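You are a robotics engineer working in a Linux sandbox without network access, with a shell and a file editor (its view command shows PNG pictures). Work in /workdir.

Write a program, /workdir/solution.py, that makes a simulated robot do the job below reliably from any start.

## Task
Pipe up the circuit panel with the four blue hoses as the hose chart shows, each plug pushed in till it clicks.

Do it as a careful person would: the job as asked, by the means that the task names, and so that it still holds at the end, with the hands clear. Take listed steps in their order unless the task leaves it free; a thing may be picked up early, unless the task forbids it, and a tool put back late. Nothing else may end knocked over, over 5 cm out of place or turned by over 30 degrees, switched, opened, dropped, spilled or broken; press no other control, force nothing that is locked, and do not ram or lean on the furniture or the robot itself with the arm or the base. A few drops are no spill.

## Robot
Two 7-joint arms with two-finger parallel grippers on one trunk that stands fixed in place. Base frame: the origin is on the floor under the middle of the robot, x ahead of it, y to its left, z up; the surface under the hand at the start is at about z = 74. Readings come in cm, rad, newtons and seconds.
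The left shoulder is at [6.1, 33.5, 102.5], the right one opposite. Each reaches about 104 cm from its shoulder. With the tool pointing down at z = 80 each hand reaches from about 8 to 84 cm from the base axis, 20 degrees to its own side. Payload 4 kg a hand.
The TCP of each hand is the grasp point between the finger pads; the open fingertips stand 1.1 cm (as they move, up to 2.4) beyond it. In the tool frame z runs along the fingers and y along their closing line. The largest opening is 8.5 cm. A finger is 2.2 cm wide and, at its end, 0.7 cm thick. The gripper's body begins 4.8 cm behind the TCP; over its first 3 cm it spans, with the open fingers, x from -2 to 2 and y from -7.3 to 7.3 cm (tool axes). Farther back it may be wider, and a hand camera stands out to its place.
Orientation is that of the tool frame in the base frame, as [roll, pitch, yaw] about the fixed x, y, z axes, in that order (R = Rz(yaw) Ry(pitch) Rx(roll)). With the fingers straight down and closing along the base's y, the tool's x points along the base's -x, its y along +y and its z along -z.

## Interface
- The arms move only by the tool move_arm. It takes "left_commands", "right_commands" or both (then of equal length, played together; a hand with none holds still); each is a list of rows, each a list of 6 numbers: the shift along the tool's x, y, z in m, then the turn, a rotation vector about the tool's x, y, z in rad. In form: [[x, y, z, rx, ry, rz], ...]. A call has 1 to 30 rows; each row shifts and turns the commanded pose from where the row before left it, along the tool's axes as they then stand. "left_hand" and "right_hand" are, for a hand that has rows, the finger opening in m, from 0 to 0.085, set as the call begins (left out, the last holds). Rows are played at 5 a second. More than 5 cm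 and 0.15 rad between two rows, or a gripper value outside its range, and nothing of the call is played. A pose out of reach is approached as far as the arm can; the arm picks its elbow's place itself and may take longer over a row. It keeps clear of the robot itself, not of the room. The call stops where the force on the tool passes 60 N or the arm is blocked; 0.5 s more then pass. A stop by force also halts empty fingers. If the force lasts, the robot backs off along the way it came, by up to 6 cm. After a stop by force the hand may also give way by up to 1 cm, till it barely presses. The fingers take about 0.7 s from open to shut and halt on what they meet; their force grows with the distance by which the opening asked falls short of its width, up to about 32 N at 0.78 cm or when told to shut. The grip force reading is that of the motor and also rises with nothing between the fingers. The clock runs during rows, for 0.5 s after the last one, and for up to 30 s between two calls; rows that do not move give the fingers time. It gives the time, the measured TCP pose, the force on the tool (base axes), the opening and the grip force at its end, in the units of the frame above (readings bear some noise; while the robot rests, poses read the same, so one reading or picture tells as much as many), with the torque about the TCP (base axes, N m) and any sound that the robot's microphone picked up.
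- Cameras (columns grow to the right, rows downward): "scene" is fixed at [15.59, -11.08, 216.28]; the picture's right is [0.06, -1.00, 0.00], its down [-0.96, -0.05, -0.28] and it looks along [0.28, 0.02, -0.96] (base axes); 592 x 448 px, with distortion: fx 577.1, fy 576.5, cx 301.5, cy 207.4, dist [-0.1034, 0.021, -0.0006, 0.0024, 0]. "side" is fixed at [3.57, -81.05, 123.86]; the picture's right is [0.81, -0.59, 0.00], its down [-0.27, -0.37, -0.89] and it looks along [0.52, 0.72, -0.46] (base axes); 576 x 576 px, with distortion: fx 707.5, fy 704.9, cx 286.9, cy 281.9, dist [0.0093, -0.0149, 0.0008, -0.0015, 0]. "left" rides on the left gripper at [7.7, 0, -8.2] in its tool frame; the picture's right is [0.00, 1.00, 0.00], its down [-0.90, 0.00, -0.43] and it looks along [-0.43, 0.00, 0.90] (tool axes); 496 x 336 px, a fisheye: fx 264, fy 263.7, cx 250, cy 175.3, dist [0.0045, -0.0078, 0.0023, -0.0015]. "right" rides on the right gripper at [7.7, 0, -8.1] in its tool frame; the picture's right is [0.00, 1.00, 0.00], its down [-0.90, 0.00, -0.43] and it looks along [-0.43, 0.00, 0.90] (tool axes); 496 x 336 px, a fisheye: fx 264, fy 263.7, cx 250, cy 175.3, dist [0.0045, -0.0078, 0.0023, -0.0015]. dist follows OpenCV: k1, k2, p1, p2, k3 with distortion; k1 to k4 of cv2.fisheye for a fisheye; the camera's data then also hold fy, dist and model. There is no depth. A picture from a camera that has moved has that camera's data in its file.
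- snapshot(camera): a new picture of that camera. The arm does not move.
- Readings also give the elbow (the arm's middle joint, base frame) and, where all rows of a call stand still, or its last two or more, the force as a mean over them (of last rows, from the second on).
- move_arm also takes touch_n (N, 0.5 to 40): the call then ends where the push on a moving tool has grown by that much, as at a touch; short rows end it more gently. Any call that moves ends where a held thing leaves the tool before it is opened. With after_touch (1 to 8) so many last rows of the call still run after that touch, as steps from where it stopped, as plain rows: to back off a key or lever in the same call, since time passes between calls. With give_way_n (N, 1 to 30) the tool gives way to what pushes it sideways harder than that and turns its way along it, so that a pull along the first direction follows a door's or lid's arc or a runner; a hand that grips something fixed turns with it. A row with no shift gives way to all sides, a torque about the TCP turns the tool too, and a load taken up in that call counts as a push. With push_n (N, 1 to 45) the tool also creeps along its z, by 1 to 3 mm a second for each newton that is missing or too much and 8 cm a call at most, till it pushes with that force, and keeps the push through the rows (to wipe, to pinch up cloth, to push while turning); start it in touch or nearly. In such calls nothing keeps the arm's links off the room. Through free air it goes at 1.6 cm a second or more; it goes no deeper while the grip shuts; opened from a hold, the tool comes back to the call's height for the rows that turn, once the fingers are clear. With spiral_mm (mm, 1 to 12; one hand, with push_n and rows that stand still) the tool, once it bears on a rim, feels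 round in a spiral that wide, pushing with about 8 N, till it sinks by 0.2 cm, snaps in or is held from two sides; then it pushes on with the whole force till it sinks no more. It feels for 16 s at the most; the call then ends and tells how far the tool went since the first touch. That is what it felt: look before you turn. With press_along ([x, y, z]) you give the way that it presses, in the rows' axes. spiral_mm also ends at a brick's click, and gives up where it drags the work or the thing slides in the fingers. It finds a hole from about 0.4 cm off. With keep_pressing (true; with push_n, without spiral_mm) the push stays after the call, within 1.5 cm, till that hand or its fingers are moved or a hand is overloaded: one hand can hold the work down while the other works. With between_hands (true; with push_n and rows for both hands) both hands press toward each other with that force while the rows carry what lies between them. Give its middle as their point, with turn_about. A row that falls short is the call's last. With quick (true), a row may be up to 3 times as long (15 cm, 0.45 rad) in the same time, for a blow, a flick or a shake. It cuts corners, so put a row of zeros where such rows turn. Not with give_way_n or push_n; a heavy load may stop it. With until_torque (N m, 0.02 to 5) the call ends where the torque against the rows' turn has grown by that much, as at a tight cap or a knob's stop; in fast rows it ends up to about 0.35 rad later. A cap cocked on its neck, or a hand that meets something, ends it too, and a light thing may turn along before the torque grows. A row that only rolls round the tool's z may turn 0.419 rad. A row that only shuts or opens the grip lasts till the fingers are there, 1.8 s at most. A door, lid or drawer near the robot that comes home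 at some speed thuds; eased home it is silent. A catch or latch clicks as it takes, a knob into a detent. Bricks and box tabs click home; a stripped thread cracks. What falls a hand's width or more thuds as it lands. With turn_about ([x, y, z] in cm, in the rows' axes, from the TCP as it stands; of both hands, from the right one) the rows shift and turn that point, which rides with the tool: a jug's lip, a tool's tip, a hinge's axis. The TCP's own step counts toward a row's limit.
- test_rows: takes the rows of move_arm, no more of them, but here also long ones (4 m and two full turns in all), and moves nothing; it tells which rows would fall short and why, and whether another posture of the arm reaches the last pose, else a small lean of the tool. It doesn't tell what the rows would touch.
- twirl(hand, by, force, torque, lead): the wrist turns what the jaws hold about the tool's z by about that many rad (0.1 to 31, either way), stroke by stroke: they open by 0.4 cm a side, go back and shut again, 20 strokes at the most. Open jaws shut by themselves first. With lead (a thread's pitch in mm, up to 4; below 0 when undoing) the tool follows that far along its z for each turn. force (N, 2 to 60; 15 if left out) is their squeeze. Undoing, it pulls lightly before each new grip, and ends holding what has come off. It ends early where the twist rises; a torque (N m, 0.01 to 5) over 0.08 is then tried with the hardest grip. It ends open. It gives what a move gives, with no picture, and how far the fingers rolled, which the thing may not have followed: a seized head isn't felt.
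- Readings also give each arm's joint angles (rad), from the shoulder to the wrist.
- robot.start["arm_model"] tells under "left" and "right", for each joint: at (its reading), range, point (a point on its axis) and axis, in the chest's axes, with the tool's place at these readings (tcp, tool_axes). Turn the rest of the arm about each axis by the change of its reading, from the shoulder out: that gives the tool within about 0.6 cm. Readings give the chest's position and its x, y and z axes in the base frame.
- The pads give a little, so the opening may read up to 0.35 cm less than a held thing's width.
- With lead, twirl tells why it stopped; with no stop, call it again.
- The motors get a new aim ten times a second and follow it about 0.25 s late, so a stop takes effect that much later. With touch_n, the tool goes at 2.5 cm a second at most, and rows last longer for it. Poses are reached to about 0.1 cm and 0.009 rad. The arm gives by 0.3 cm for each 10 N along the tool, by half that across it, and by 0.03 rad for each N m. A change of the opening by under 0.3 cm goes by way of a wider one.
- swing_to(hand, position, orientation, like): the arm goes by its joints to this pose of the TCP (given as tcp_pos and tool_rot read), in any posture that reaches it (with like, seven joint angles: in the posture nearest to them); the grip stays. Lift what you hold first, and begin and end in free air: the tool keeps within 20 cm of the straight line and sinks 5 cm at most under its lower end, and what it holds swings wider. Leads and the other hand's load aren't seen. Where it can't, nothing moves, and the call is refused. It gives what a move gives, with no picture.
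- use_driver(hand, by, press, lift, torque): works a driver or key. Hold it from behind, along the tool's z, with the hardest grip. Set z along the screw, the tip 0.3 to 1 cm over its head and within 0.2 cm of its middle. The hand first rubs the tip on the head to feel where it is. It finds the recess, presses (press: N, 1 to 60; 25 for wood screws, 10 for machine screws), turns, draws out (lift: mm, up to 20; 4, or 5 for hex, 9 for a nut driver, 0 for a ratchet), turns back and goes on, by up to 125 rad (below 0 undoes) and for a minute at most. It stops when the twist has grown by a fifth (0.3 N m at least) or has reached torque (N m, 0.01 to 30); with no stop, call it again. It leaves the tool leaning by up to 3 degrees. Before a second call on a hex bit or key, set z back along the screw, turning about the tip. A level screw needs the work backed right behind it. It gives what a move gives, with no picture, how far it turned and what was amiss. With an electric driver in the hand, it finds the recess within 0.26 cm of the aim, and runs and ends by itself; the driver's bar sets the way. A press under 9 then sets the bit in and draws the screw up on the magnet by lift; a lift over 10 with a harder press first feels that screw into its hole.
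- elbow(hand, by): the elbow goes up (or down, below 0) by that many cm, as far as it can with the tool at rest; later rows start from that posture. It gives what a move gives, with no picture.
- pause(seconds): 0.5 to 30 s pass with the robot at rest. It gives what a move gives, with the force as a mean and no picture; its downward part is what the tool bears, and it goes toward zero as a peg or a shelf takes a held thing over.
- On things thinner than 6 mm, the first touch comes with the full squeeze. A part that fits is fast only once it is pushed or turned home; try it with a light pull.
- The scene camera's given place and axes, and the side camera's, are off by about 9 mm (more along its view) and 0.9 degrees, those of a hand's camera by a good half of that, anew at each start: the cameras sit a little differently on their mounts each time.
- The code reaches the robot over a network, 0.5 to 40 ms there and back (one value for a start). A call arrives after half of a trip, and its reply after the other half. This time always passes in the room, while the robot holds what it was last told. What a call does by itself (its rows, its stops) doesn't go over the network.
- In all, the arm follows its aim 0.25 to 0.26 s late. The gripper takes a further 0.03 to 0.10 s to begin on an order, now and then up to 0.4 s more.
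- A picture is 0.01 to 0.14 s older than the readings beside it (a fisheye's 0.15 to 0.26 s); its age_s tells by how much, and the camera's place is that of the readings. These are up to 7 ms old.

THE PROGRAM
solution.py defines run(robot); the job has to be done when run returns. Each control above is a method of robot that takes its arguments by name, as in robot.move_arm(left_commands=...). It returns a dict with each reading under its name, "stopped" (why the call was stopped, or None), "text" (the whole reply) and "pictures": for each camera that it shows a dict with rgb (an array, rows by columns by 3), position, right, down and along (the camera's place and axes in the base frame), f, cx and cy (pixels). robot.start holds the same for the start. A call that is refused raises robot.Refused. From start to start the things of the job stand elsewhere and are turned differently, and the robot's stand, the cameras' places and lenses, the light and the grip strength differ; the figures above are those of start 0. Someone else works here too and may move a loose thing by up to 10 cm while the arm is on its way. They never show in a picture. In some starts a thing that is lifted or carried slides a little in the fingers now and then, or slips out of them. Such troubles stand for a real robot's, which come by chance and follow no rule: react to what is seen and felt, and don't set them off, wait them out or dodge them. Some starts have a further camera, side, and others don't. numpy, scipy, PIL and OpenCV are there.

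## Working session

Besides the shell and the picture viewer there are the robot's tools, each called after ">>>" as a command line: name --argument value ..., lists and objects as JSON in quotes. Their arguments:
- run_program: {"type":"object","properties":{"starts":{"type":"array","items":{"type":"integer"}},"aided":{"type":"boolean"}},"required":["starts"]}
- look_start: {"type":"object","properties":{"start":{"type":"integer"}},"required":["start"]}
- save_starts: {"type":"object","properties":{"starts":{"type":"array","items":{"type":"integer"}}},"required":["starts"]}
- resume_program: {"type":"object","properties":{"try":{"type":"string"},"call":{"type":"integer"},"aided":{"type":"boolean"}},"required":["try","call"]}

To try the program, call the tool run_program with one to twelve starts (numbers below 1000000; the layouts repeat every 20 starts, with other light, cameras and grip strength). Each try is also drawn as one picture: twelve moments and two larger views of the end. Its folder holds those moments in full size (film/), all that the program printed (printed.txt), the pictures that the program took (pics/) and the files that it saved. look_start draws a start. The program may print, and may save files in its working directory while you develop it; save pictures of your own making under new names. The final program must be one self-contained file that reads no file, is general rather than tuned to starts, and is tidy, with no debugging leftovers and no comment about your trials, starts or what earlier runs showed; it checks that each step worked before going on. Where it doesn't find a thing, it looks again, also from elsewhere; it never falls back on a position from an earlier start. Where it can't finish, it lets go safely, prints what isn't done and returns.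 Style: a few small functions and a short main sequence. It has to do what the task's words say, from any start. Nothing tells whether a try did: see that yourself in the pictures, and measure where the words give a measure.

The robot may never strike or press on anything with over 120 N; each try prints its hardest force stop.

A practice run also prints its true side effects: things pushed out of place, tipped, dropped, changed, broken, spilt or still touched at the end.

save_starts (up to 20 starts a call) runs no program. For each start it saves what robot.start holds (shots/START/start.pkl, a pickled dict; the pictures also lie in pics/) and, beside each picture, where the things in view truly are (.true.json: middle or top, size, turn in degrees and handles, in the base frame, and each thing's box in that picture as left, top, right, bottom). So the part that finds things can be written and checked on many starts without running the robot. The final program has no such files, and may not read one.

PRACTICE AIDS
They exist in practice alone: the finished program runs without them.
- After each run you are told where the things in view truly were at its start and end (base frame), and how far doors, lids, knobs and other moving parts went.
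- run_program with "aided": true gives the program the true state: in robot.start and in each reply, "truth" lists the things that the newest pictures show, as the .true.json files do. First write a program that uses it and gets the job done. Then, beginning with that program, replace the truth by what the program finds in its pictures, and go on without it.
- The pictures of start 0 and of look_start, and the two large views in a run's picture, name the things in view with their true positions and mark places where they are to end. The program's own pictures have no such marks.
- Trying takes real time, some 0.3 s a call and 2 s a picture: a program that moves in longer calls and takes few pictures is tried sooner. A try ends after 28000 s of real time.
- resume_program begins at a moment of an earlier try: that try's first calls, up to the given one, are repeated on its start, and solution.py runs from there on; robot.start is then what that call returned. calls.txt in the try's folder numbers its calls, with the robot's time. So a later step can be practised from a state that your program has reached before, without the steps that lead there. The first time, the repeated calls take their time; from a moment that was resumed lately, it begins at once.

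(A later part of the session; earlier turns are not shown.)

```bash
cd /workdir; ls; ls runs | tail -15; cat dev/sum.sh; cat dev/tr.sh; wc -l src/*
```

```text
dev
final_v9.py
pics
runs
shots
solution.py
src
src_v1
src_v10
src_v2
src_v3
src_v4
src_v5
src_v6
src_v7
src_v8
src_v9
start0
v
032_start89
032_start91
033_start85
034_start105
034_start109
034_start110
034_start112
034_start116
034_start128
034_start134
034_start139
034_start93
034_start95
034_start97
034_start98
#!/bin/bash
# sum.sh glob : unusual events of runs
for d in /workdir/runs/$1; do echo "== $(basename $d) $(grep -c ' survey ' $d/trace.txt) surveys"; grep -E "TROUBLE|SNAG|turned|REFUSED|not accepted|lay out|put back|leant|pop|thud|Traceback|blocked|passed|out of reach|pushed.*\[\]" $d/trace.txt | sed -E 's/ t=[0-9]+ r=[0-9]+//; s/stopped in row [0-9]+ \([a-z ]+\)://; s/; the commanded.*//; s/\.0*([] ])/\1/g; s/ +/ /g' | cut -c1-${W:-130}; done
#!/bin/bash
# tr.sh run [from-call] [to-call]
awk -v a=${2:-0} -v b=${3:-99999} '{n=substr($1,2)+0; if (n>=a && n<=b) print}' /workdir/runs/$1/trace.txt | grep -v -E " (ratings|laying|down|check|hover|panel|chart) " | sed -E 's/ t=[0-9]+ r=[0-9]+//; s/stopped in row [0-9]+ \([a-z ]+\)://; s/; the commanded.*//; s/\.0([],])/\1/g; s/, /,/g; s/ +/ /g' | cut -c1-${W:-200}
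  285 src/a_base.py
   95 src/b_panel.py
   47 src/c_chart.py
  174 src/d_hoses.py
  216 src/e_plan.py
  319 src/f_act.py
  231 src/g_main.py
 1367 total
```

```bash
cd /workdir; ls runs/034_start112; wc -l runs/034_start112/trace.txt; cat runs/034_start112/printed.txt | head -50; W=140 dev/sum.sh '034_start112' | head -150
```

```text
calls.txt
film
film.png
kept.pkl
log.pkl
pics
printed.txt
solution.py
trace.txt
406 runs/034_start112/trace.txt
B to IN is NOT done: no plug in B and IN.
FRONT to OUT is done.
AIR to P is NOT done: no plug in AIR and P.
REAR to A is done.
sim 3055 real 8825 cpu 360
== 034_start112 50 surveys
#49 pushed [ 0.09 0 -0.68] [] 4.1
#53 turned 45
#60 pushed [-0.07 -0 -1.01] [] 6.5
#63 TROUBLE the plug has turned too far in the fingers
#63 put back None
#84 swing_to REFUSED it found no way there; nothing moved
#93 TROUBLE the way to the port is barred
#94 put back [13.62 39.97 0.65 40 0 ]
#122 TROUBLE the way to the port is barred
#123 put back [-10.44 10.25 0.65 264 0 ]
#136 lay out left 4.12 [11.98 37.63 0.65 2.49 0 ] [ -8.53 35.41 0.65 136 0 ] True
#156 lay out left 4.05 [-7.96 34.28 0.65 83.16 0 ] [ -4.34 35.26 0.65 168 0 ] True
#183 swing_to REFUSED it found no way there; nothing moved
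#192 TROUBLE the way to the port is barred
#193 put back [ -8.56 47.18 0.65 104 0 ]
#206 lay out left 7.97 [ -2.84 25.73 0.65 338.09 0 ] [ -6.23 24.71 0.65 280 0 ] True
#240 TROUBLE the way to the port is barred
#241 put back [ 6.41 45.6 0.65 64 0 ]
#261 TROUBLE no arm gets there
#262 put back [ -4.64 28.04 1.85 -86.4 -45 ]
#283 swing_to REFUSED it found no way there; nothing moved
#283 not accepted left [-2.19 0.47 -1.86 1.29 -0.15 1.7 1.11]
#284 swing_to REFUSED it found no way there; nothing moved
#284 not accepted left [-2.04 0.65 -2.05 1.29 0.1 1.68 0.86]
#285 swing_to REFUSED it found no way there; nothing moved
#285 not accepted left [-2.31 0.19 -1.48 1.29 -0.49 1.84 1.49]
#286 swing_to REFUSED it found no way there; nothing moved
#286 not accepted left [-2.4 0.53 -2.13 1.4 -0.12 1.69 1.03]
#287 swing_to REFUSED it found no way there; nothing moved
#287 not accepted left [-2.2 0.67 -2.25 1.41 0.07 1.67 0.78]
#295 TROUBLE the way to the port is barred
#296 put back [-2.95 43.83 0.65 80 0 ]
#317 swing_to REFUSED it found no way there; nothing moved
#326 TROUBLE the way to the port is barred
#327 put back [-11.48 46.23 0.65 112 0 ]
#340 lay out left 6.99 [ -4.01 25.46 0.65 336.74 0 ] [ -9.76 26.84 0.65 264 0 ] True
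#359 lay out left 5.47 [ 3.1 27.79 0.93 59.39 -17.91] [ -2.35 30.49 0.65 128 0 ] True
#386 swing_to REFUSED it found no way there; nothing moved
#386 not accepted left [-2.06 0.53 -2.36 1.33 0.39 1.78 0.12]
#387 swing_to REFUSED it found no way there; nothing moved
#387 not accepted left [-2.28 0.44 -2.33 1.33 0.23 1.73 0.3 ]
#395 TROUBLE the way to the port is barred
#396 put back [-11.48 5.43 0.65 248 0 ]
#418 > move_arm the held thing left the tool
#418 TROUBLE the plug was lost or caught on the way
#430 lay out right 10.4 [ -1.88 -44.21 0.65 209.91 0 ] [ 3.88 -29.7 0.65 144 0 ] True
#456 > move_arm the held thing left the tool
#456 TROUBLE the plug was lost or caught on the way
#468 lay out right 10.21 [ -3.9 -39.98 0.65 199.77 0 ] [ 12.7 -27.56 0.65 104 0 ] True
#487 lay out right 7.02 [ 14.46 -28.08 0.65 42.85 0 ] [ -2.04 -42.68 0.65 144 0 ] True
#571 swing_to REFUSED it found no way there; nothing moved
#572 swing_to REFUSED it found no way there; nothing moved
#572 not accepted left [-1.74 0.19 -1.17 1.23 -0.33 1.4 0.86]
#573 swing_to REFUSED it found no way there; nothing moved
#574 swing_to REFUSED it found no way there; nothing moved
#574 not accepted left [-1.46 0.12 -0.75 1.24 -0.47 1.44 0.96]
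#575 swing_to REFUSED it found no way there; nothing moved
#576 swing_to REFUSED it found no way there; nothing moved
#576 not accepted left [-1.25 0.09 -0.5 1.24 -0.52 1.46 0.99]
#625 lay out left 14.71 [-5.04 18.22 1.8 67.58 0 ] [-12.08 -11.09 0.65 272 0 ] False
#634 > move_arm ['heard: thud, thud']
#757 lay out right 8.41 [ 25.36 -19.19 0.55 -41.01 0 ] [ 13.74 -25.68 0.65 216 0 ] False
#782 > move_arm the held thing left the tool
#782 TROUBLE the plug was lost or caught on the way
#794 lay out right 10.49 [ 0.13 -33.24 0.65 317.17 0 ] [ 4.11 -40.56 0.65 248 0 ] True
#813 lay out right 3.78 [ 3.76 -40.19 0.65 302.4 0 ] [ 8.82 -38.86 0.65 264 0 ] True
#832 lay out right 3.38 [ 8.51 -38.65 0.65 306.21 0 ] [ -1.07 -37.71 0.65 232 0 ] True
#858 > move_arm the held thing left the tool
#858 TROUBLE the plug was lost or caught on the way
#863 swing_to REFUSED it found no way there; nothing moved
#869 lay out right 4.1 [ 8.92 -42.64 0.65 345.04 0 ] [ 11.03 -40.41 0.65 248 0 ] True
#888 lay out right 3.48 [ 10.81 -40.07 0.65 297.19 0 ] [ 0.61 -40.46 0.65 240 0 ] True
#914 > move_arm the held thing left the tool
#914 TROUBLE the plug was lost or caught on the way
#931 > move_arm the held thing left the tool
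#931 TROUBLE the plug was lost or caught on the way
```

View /workdir/runs/034_start112/film.png

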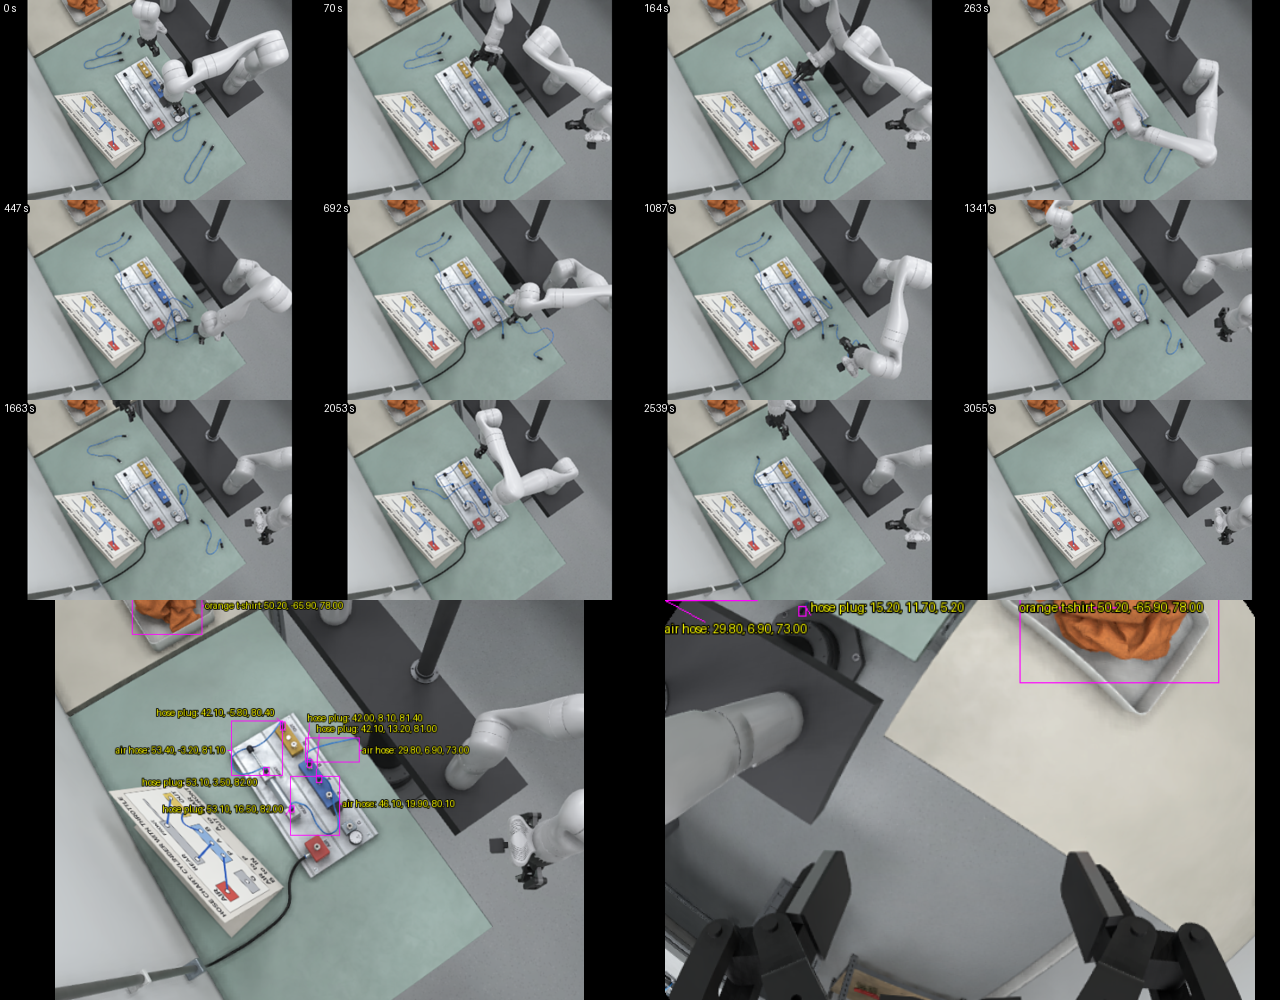

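```bash
cd /workdir; cat src/a_base.py src/b_panel.py
```

```text
"""Pipes up the circuit panel as its hose chart shows.

The hand cameras measure the panel, read the chart and trace the hoses. For each pair of ports a hand lifts a hose
clear of the others, lays its lower end on a free spot and pushes the upper plug in until it clicks; then the other
plug follows. The table is looked over afresh before each step. Lengths are in cm, angles in degrees, joints in rad.
"""
import collections
import functools
import heapq
import itertools

import cv2
import numpy as np
from scipy.optimize import least_squares
from scipy.spatial.transform import Rotation

UP = np.array([0.0, 0.0, 1.0])
TABLE_Z = 74.0
SIDE = {"left": 1, "right": -1}
CAMERA_IN_TOOL = np.array([7.7, 0.0, -8.2])
MAST = (-5.0, 0.0)


class Trouble(Exception):
    """A step did not work out; the hand has to be freed and the step tried anew."""


def check(good, trouble):
    if not good:
        raise Trouble(trouble)


# ---------------------------------------------------------------- geometry

def unit(v):
    return v / (np.linalg.norm(v, axis=-1, keepdims=True) + 1e-12)


def turn(axis, degrees):
    return Rotation.from_euler(axis, degrees, degrees=True).as_matrix()


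def tool_axes(yaw, lean):
    """Fingers down, then leaned toward the camera's side and turned about the vertical."""
    return turn("z", yaw) @ np.diag([-1.0, 1.0, -1.0]) @ turn("y", lean)


def heading(degrees):
    return np.array([np.cos(np.radians(degrees)), np.sin(np.radians(degrees))])


def bearing(v):
    return np.degrees(np.arctan2(v[1], v[0]))


def wrapped(degrees):
    return (degrees + 180) % 360 - 180


def grid(*axes):
    return np.stack(np.meshgrid(*axes, indexing="ij"), -1)


def chroma(rgb, floor=8):
    """Redness and blueness against green, which hardly depend on the brightness."""
    log = np.log(rgb.astype(np.float32) + floor)
    return log[..., 0] - log[..., 1], log[..., 2] - log[..., 1]


class View:
    """One picture with its camera; `mount` is the correction of the camera's given place."""

    def __init__(self, picture, mount=None):
        self.picture = picture
        self.rgb = picture["rgb"]
        self.clear = np.ones(self.rgb.shape[:2], np.float32)
        self.mount = np.zeros(6) if mount is None else mount
        u, _, vt = np.linalg.svd(np.array([picture[k] for k in ("right", "down", "along")], float).T)
        self.given = np.array(picture["position"], float), u @ vt

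    def place(self, mount=None):
        mount = self.mount if mount is None else mount
        p, R = self.given
        return p + R @ mount[:3], R @ Rotation.from_rotvec(mount[3:]).as_matrix()

    def project(self, points, mount=None):
        p, R = self.place(mount)
        x, y, z = np.moveaxis((points - p) @ R, -1, 0)
        k = self.picture["dist"]
        if self.picture["model"] == "fisheye":
            r = np.hypot(x, y) + 1e-9
            angle = np.minimum(np.arctan2(r, z), 1.6)
            scale = angle * np.polyval([k[3], k[2], k[1], k[0], 1], angle ** 2) / r
            u, v = x * scale, y * scale
        else:
            x, y = (np.clip(c / np.maximum(z, 1e-3), -1.2, 1.2) for c in (x, y))
            r2 = x * x + y * y
            scale = np.polyval([k[4], k[1], k[0], 1], r2)
            u = x * scale + 2 * k[2] * x * y + k[3] * (r2 + 2 * x * x)
            v = y * scale + 2 * k[3] * x * y + k[2] * (r2 + 2 * y * y)
        return np.stack([self.picture["f"] * u + self.picture["cx"], self.picture["fy"] * v + self.picture["cy"]], -1)

    def paint(self, image, points, value):
        """Fills the outline of the convex body with these points in a map of this picture."""
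        cv2.fillConvexPoly(image, cv2.convexHull(np.rint(self.project(points)).astype(np.int32)), value)

    def maps(self):
        """For each pixel: how black it is, how much it looks like a hose, and whether the view is clear."""
        value = self.rgb.max(2).astype(np.float32)
        around = cv2.morphologyEx(cv2.GaussianBlur(value, (0, 0), 1.5), cv2.MORPH_CLOSE, np.ones((41, 41)))
        black = np.clip((0.76 - value / np.maximum(around, 0.7 * np.median(value))) / 0.46, 0, 1)
        red, blue = chroma(cv2.GaussianBlur(self.rgb, (0, 0), 0.7), 25)
        hose = cv2.morphologyEx(blue - red, cv2.MORPH_TOPHAT, np.ones((13, 13))) * np.clip((blue - red) / 0.2, 0, 1)
        hose = np.clip(hose / max(0.3, np.percentile(hose, 99.7)), 0, 1)
        return (np.dstack([black * (1 - hose), hose, np.ones_like(hose)]) * self.clear[..., None]).astype(np.float32)

    def sample(self, image, points, outside=0.0):
        """The values of a map of this picture at points of the room."""
        uv = self.project(points).astype(np.float32).reshape(-1, 2)
        rows = np.resize(uv, (len(uv) // 1000 + 1, min(len(uv), 1000), 2))
        values = cv2.remap(image, rows[..., 0], rows[..., 1], cv2.INTER_LINEAR, borderValue=(outside,) * 4)
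        return values.reshape(-1, *image.shape[2:])[:len(uv)].reshape(*points.shape[:-1], *image.shape[2:])


# ---------------------------------------------------------------- arms

class Chain:
    """The kinematics of one arm, for many sets of joint angles at once."""

    def __init__(self, start, name):
        model = start["arm_model"][name]
        origin, axes = np.array(start["chest position"]), np.array(start["chest axes"])
        self.at, self.range = np.array(model["at"]), np.array(model["range"])
        self.point, self.axis = np.array(model["point"]) @ axes + origin, unit(np.array(model["axis"]) @ axes)
        self.tcp, self.tool = np.array(model["tcp"]) @ axes + origin, (np.array(model["tool_axes"]) @ axes).T
        self.posts = np.array([MAST, self.point[1, :2] * [1, -0.9]])

    def forward(self, q):
        """TCP, tool axes, and a point and the direction of each joint's axis."""
        R, t = np.tile(np.eye(3), (len(q), 1, 1)), np.zeros((len(q), 3))
        points, axes = [], []
        for point, axis, angle in zip(self.point, self.axis, (q - self.at).T):
            points.append(R @ point + t)
            axes.append(R @ axis)
            R = R @ Rotation.from_rotvec(angle[:, None] * axis).as_matrix()
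            t = points[-1] - R @ point
        return R @ self.tcp + t, R @ self.tool, np.stack(points, 1), np.stack(axes, 1)

    def step(self, q, p, R, damping=1e-3):
        """The least joint motion toward a pose, and how far off the pose was."""
        tcp, tool, points, axes = self.forward(q)
        twist = Rotation.from_matrix(R @ tool.transpose(0, 2, 1)).as_rotvec()
        error = np.concatenate([(p - tcp) / 30, twist], 1)
        J = np.concatenate([np.cross(axes, tcp[:, None] - points) / 30, axes], 2)
        dq = (J @ np.linalg.solve(J.transpose(0, 2, 1) @ J + damping * np.eye(6), error[..., None]))[..., 0]
        return q + dq / np.maximum(1, np.abs(dq).max(1, keepdims=True) / 0.5), np.linalg.norm(error, axis=1)

    def margin(self, q):
        """How far the joints are from their stops, and the elbow from being stretched."""
        return np.minimum(np.minimum(q - self.range[:, 0], self.range[:, 1] - q).min(-1), q[..., 3] - 0.25)

    def strain(self, q):
        """What speaks against postures: joints near their stops, a low or twisted elbow, links by the mast or the other arm."""
        joints, margin = self.forward(q)[2], self.margin(q)
        links = np.concatenate([np.linspace(joints[:, 1], joints[:, 3], 4), np.linspace(joints[:, 3], joints[:, 5], 4)])
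        room = np.linalg.norm(links[:, :, None, :2] - self.posts, axis=-1).min((0, 2))
        strain = (5 * np.maximum(0.3 - margin, 0) + 0.08 * np.maximum(110 - joints[:, 3, 2], 0)
                  + 0.1 * np.maximum(21 - room, 0) + np.maximum(np.abs(q[:, 2]) - 1.7, 0) * np.maximum(3 - 4 * q[:, 1], 0))
        return np.where((margin > 0.08) & (joints[:, 3, 2] > 97) & (room > 14), strain, np.inf)

    def swing_cost(self, start, postures):
        """The worst strain on the way to each of these postures, and a little for the length of the way."""
        strains = self.strain(np.linspace(start, postures, 5)[2:].reshape(-1, 7)).reshape(3, -1)
        return strains.max(0) + 0.08 * np.abs(postures - start).max(1)

    def postures(self, p, R, near):
        """Elbow-up postures that reach a pose, with the elbow in many places."""
        q = np.array([near] + [[0.5 * s, 0.7, s, 1.4, -0.5 * s, 1.4, roll]
                               for s in np.linspace(-1.8, 1.8, 13) for roll in (-2.2, 0, 2.2)])
        for _ in range(25):
            q, error = self.step(q, p, R)
        q = (q + np.pi) % (2 * np.pi) - np.pi
        found = []
        for posture in q[(error < 2e-3) & (self.margin(q) > 0.1) & (q[:, 1] > 0) & (q[:, 5] > 0.15)]:
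            if all(np.abs(posture - other).max() > 0.2 for other in found):
                found.append(posture)
        return np.array(found).reshape(-1, 7)


def finger_boxes(width):
    """Boxes (low corner, high corner) in tool axes that hold the two fingers at an opening."""
    h = width / 2
    dz = np.sqrt(5.75 ** 2 - (h - 0.55) ** 2) - 5.72
    one = np.array([[(-1.1, h, dz - 1.35), (1.1, h + 0.8, dz + 2.38)], [(-1.35, h + 0.5, dz - 1.4), (1.35, h + 1.5, dz + 0.7)],
                    [(-1.95, h, dz - 3.4), (1.95, h + 3.2, dz - 1.3)], [(-1.95, 0, -5), (1.95, min(h + 4.6, 7.3), dz - 3.4)]])
    return np.concatenate([one, np.sort(one * [1, -1, 1], 1)])


def box_points(box, spacing):
    """Points on the faces of a box."""
    points = grid(*[np.linspace(low, high, int((high - low) / spacing) + 2) for low, high in zip(*box)]).reshape(-1, 3)
    return points[((points == box[0]) | (points == box[1])).any(1)]


def between(poses, step, angle):
    """Positions and axes at even steps (cm, rad) from the first pose through the others."""
    pieces = [tuple(part[None] for part in poses[0])]
    for (p0, R0), (p1, R1) in zip(poses, poses[1:]):
        twist = Rotation.from_matrix(R0.T @ R1).as_rotvec()
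        count = int(max(np.linalg.norm(p1 - p0) / step, np.linalg.norm(twist) / angle)) + 1
        shares = np.arange(1, count + 1)[:, None] / count
        pieces.append((p0 + shares * (p1 - p0), R0 @ Rotation.from_rotvec(shares * twist).as_matrix()))
    return tuple(np.concatenate(part) for part in zip(*pieces))


def rows_through(poses, step, angle):
    """Rows for move_arm that lead from the first pose through the others."""
    p, R = between(poses, step, angle)
    shifts = (np.diff(p, axis=0)[:, None] @ R[:-1])[:, 0] / 100
    return np.c_[shifts, Rotation.from_matrix(R[:-1].transpose(0, 2, 1) @ R[1:]).as_rotvec()].tolist()


class Hand:
    """One arm with its gripper and camera."""

    def __init__(self, robot, name):
        self.robot, self.name, self.side = robot, name, SIDE[name]
        self.chain = Chain(robot.start, name)
        self.mount = np.zeros(6)
        self.reply = robot.start
        self.heard = []
        self.load = None  # while it holds a hose: the grip, and where the hose's other end is

    def read(self, what):
        return np.array(self.reply[f"{self.name}_{what}"], float)

    def pose(self):
        return self.read("tcp_pos"), Rotation.from_euler("xyz", self.read("tool_rot")).as_matrix()

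    def note(self, reply):
        """Keeps a reply; returns whether the motion ran to its end."""
        self.reply = reply
        self.heard += [line for line in reply["text"].splitlines() if line.startswith("heard")]
        return not reply["stopped"] and "out of reach" not in reply["text"]

    def play(self, rows, width=None, **options):
        if width is not None:
            options[f"{self.name}_hand"] = width / 100
        return all(self.note(self.robot.move_arm(**{f"{self.name}_commands": rows[i:i + 30]}, **options))
                   for i in range(0, len(rows), 30))

    def go(self, *poses, step=3, rest=0, **options):
        return self.play(rows_through([self.pose(), *poses], step, 0.14) + [[0] * 6] * rest, **options)

    def rest(self, rows=1, **options):
        self.play([[0] * 6] * rows, **options)

    def pause(self, seconds):
        self.note(self.robot.pause(seconds=seconds))

    def can_go(self, poses):
        rows = rows_through([self.pose(), *poses], 100, 3)
        try:
            return "every row is in reach" in self.robot.test_rows(**{f"{self.name}_commands": rows})["text"]
        except self.robot.Refused:
            return False

    def swing(self, posture, in_stages=True):
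        """Goes to a posture by the joints, high over the table also in two stages; returns whether it got there."""
        p, R = (x[0] for x in self.chain.forward(posture[None])[:2])
        try:
            return self.note(self.robot.swing_to(hand=self.name, position=p.tolist(), like=posture.tolist(),
                                                 orientation=Rotation.from_matrix(R).as_euler("xyz").tolist()))
        except self.robot.Refused:
            halfway = (self.read("joint angles") + posture) / 2
            high = self.chain.forward(halfway[None])[0][0, 2] > TABLE_Z + 43
            return in_stages and high and self.swing(halfway, False) and self.swing(posture, False)

    def look(self):
        view = View(self.robot.snapshot(camera=self.name)["pictures"][self.name], self.mount)
        p, R = self.pose()
        for box in finger_boxes(float(self.read("width"))):
            view.paint(view.clear, p + box_points(box, 1.0) @ R.T, 0)
        return view


# ---------------------------------------------------------------- the panel
# Panel axes: origin on the table under port A, x toward the chart, y toward the gauge.

PORTS = {"AIR": (10.7, 15.3, 6.65), "REAR": (11.0, 3.3, 7.25), "FRONT": (11.0, -9.7, 7.25), "G": (0.2, 15.3, 5.85),
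         "P": (0, 5, 6.25), "A": (0, 0, 6.25), "B": (0, -5, 6.25), "IN": (0, -13, 5.65), "OUT": (0, -19, 5.65)}
PARTS = {"plate": (5.1, -1.2, 11.2, 22.0, 1.25), "air": (10.7, 15.3, 2.2, 2.8, 4.85), "valve": (0, 0, 2.0, 7.5, 4.45),
         "throttle": (0, -16, 1.8, 5.0, 3.85), "coil": (0, 8.7, 1.5, 1.2, 4.1), "gauge": (0.2, 17, 1.8, 3.2, 4.1),
         "rear": (11, 3.3, 1.6, 1.6, 5.45), "front": (11, -9.7, 1.6, 1.6, 5.45), "barrel": (11, -3.2, 1.2, 5, 4.8),
         "rod": (11, -15, 0.4, 4, 3.9), "knob": (11, -19.3, 0.9, 1.2, 4.4),
         "screw": (0, -16, 0.7, 0.7, 4.8)}  # middle, half sizes, height


def block_colours(rgb):
    """Maps of what is red, blue and yellow."""
    red, blue = chroma(rgb)
    return np.stack([(red > 0.5) & (blue > -0.45), (blue > 0.22) & (red < -0.25),
                     (blue < -0.42) & (red > -0.05) & (red < 0.45)], -1).astype(np.float32)


def panel_roughly(views):
    """(x, y, z, yaw) of the panel from its three coloured blocks, or None."""
    floor = grid(np.arange(15, 75, 0.5), np.arange(-50, 50, 0.5), [TABLE_Z + 4.4])[:, :, 0]
    colours = np.max([view.sample(block_colours(view.rgb), floor) for view in views], 0)
    around = grid(*[np.arange(-48, 49) * 0.5] * 2)
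    best, found = 0.35, None
    for yaw in range(-30, 31, 2):
        local, score = around @ turn("z", yaw)[:2, :2], 0
        for k, part in enumerate(("air", "valve", "throttle")):
            beyond = (np.abs(local - PARTS[part][:2]) - PARTS[part][2:4]).max(-1)
            inside, rim = beyond < 0, (beyond >= 0) & (beyond < 2)
            kernel = inside / inside.sum() - rim / rim.sum()
            score = score + cv2.filter2D(colours[..., k], -1, kernel, borderType=cv2.BORDER_CONSTANT) / 3
        if score.max() > best:
            best, found = score.max(), np.r_[floor.reshape(-1, 3)[score.argmax(), :2], TABLE_Z, yaw]
    return found


def on_panel(panel, points):
    return np.asarray(points, float) @ turn("z", panel[3]).T + panel[:3]


def part_points(panel, name):
    x, y, half_x, half_y, top = PARTS[name]
    return on_panel(panel, box_points([(x - half_x, y - half_y, 1.25), (x + half_x, y + half_y, top)], 1.0))


def ground(panel, points, margin=0.0):
    """The height of the table or the panel under points, with the panel's parts widened by a margin."""
    local = (points - panel[:3]) @ turn("z", panel[3])
    height = np.zeros(points.shape[:-1])
    for x, y, half_x, half_y, top in [*PARTS.values(), *[(x, y, 0.75, 0.75, z) for x, y, z in PORTS.values()]]:
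        inside = (np.abs(local[..., 0] - x) < half_x + margin) & (np.abs(local[..., 1] - y) < half_y + margin)
        height = np.maximum(height, inside * top)
    return panel[2] + height


def sight_bore(view, port, reach):
    """The pixel of the dark bore in its bright ring within reach of a port's place, or None."""
    ticks = np.arange(-round(reach / 0.04) - 14, round(reach / 0.04) + 15) * 0.04
    patch = view.sample(view.rgb.mean(2, dtype=np.float32), port + grid(ticks, ticks, [0])[:, :, 0])
    radius = np.linalg.norm(grid(*[np.arange(-14, 15) * 0.04] * 2), axis=-1)
    ring = np.clip((radius - 0.32) / 0.25 + 0.5, 0, 1).astype(np.float32)
    scores = cv2.matchTemplate(patch, ring, cv2.TM_CCOEFF_NORMED, mask=(radius < 0.56).astype(np.float32))
    scores = np.where(np.abs(scores) <= 1, scores, 0)
    i, j = np.unravel_index(scores[2:-2, 2:-2].argmax(), (len(scores) - 4,) * 2)
    near = scores[i:i + 5, j:j + 5]
    if near[2, 2] < max(0.85, near.max()):
        return None
    spot = np.average(grid(np.arange(i, i + 5), np.arange(j, j + 5)), (0, 1), np.maximum(near - near.max() + 0.04, 0))
    return view.project(port + np.r_[(spot - len(scores) // 2) * 0.04, 0])


def fit_panel(panel, views, mounts):
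    """Fits the panel's place and the cameras' mounts (in place) to the bores that the views show.

    Returns the panel and, for each mount, the number of bores that agree with it."""
    owner = [next(k for k, mount in enumerate(mounts) if view.mount is mount) for view in views]
    for reach, scale in ((1.8, 3.0), (0.7, 2.0), (0.5, 1.5)):
        sights = [(k, view, i, sight_bore(view, port, reach)) for k, view in zip(owner, views)
                  for i, port in enumerate(on_panel(panel, list(PORTS.values())))]
        sights = [sight for sight in sights if sight[3] is not None]

        def misfit(x):
            ports, trial = on_panel(x[:4], list(PORTS.values())), x[4:].reshape(-1, 6)
            return np.concatenate([(trial * [0.1, 0.1, 0.1, 6, 6, 6]).ravel()]
                                  + [view.project(ports[i], trial[k]) - uv for k, view, i, uv in sights])

        fit = least_squares(misfit, np.concatenate([panel, *mounts]), loss="cauchy", f_scale=scale, x_scale="jac")
        panel = fit.x[:4]
        for mount, value in zip(mounts, fit.x[4:].reshape(-1, 6)):
            mount[:] = value
    good = np.abs(fit.fun[6 * len(mounts):]).reshape(-1, 2).max(1) < 2.5
    return panel, np.bincount([sight[0] for sight, ok in zip(sights, good) if ok], minlength=len(mounts))
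```

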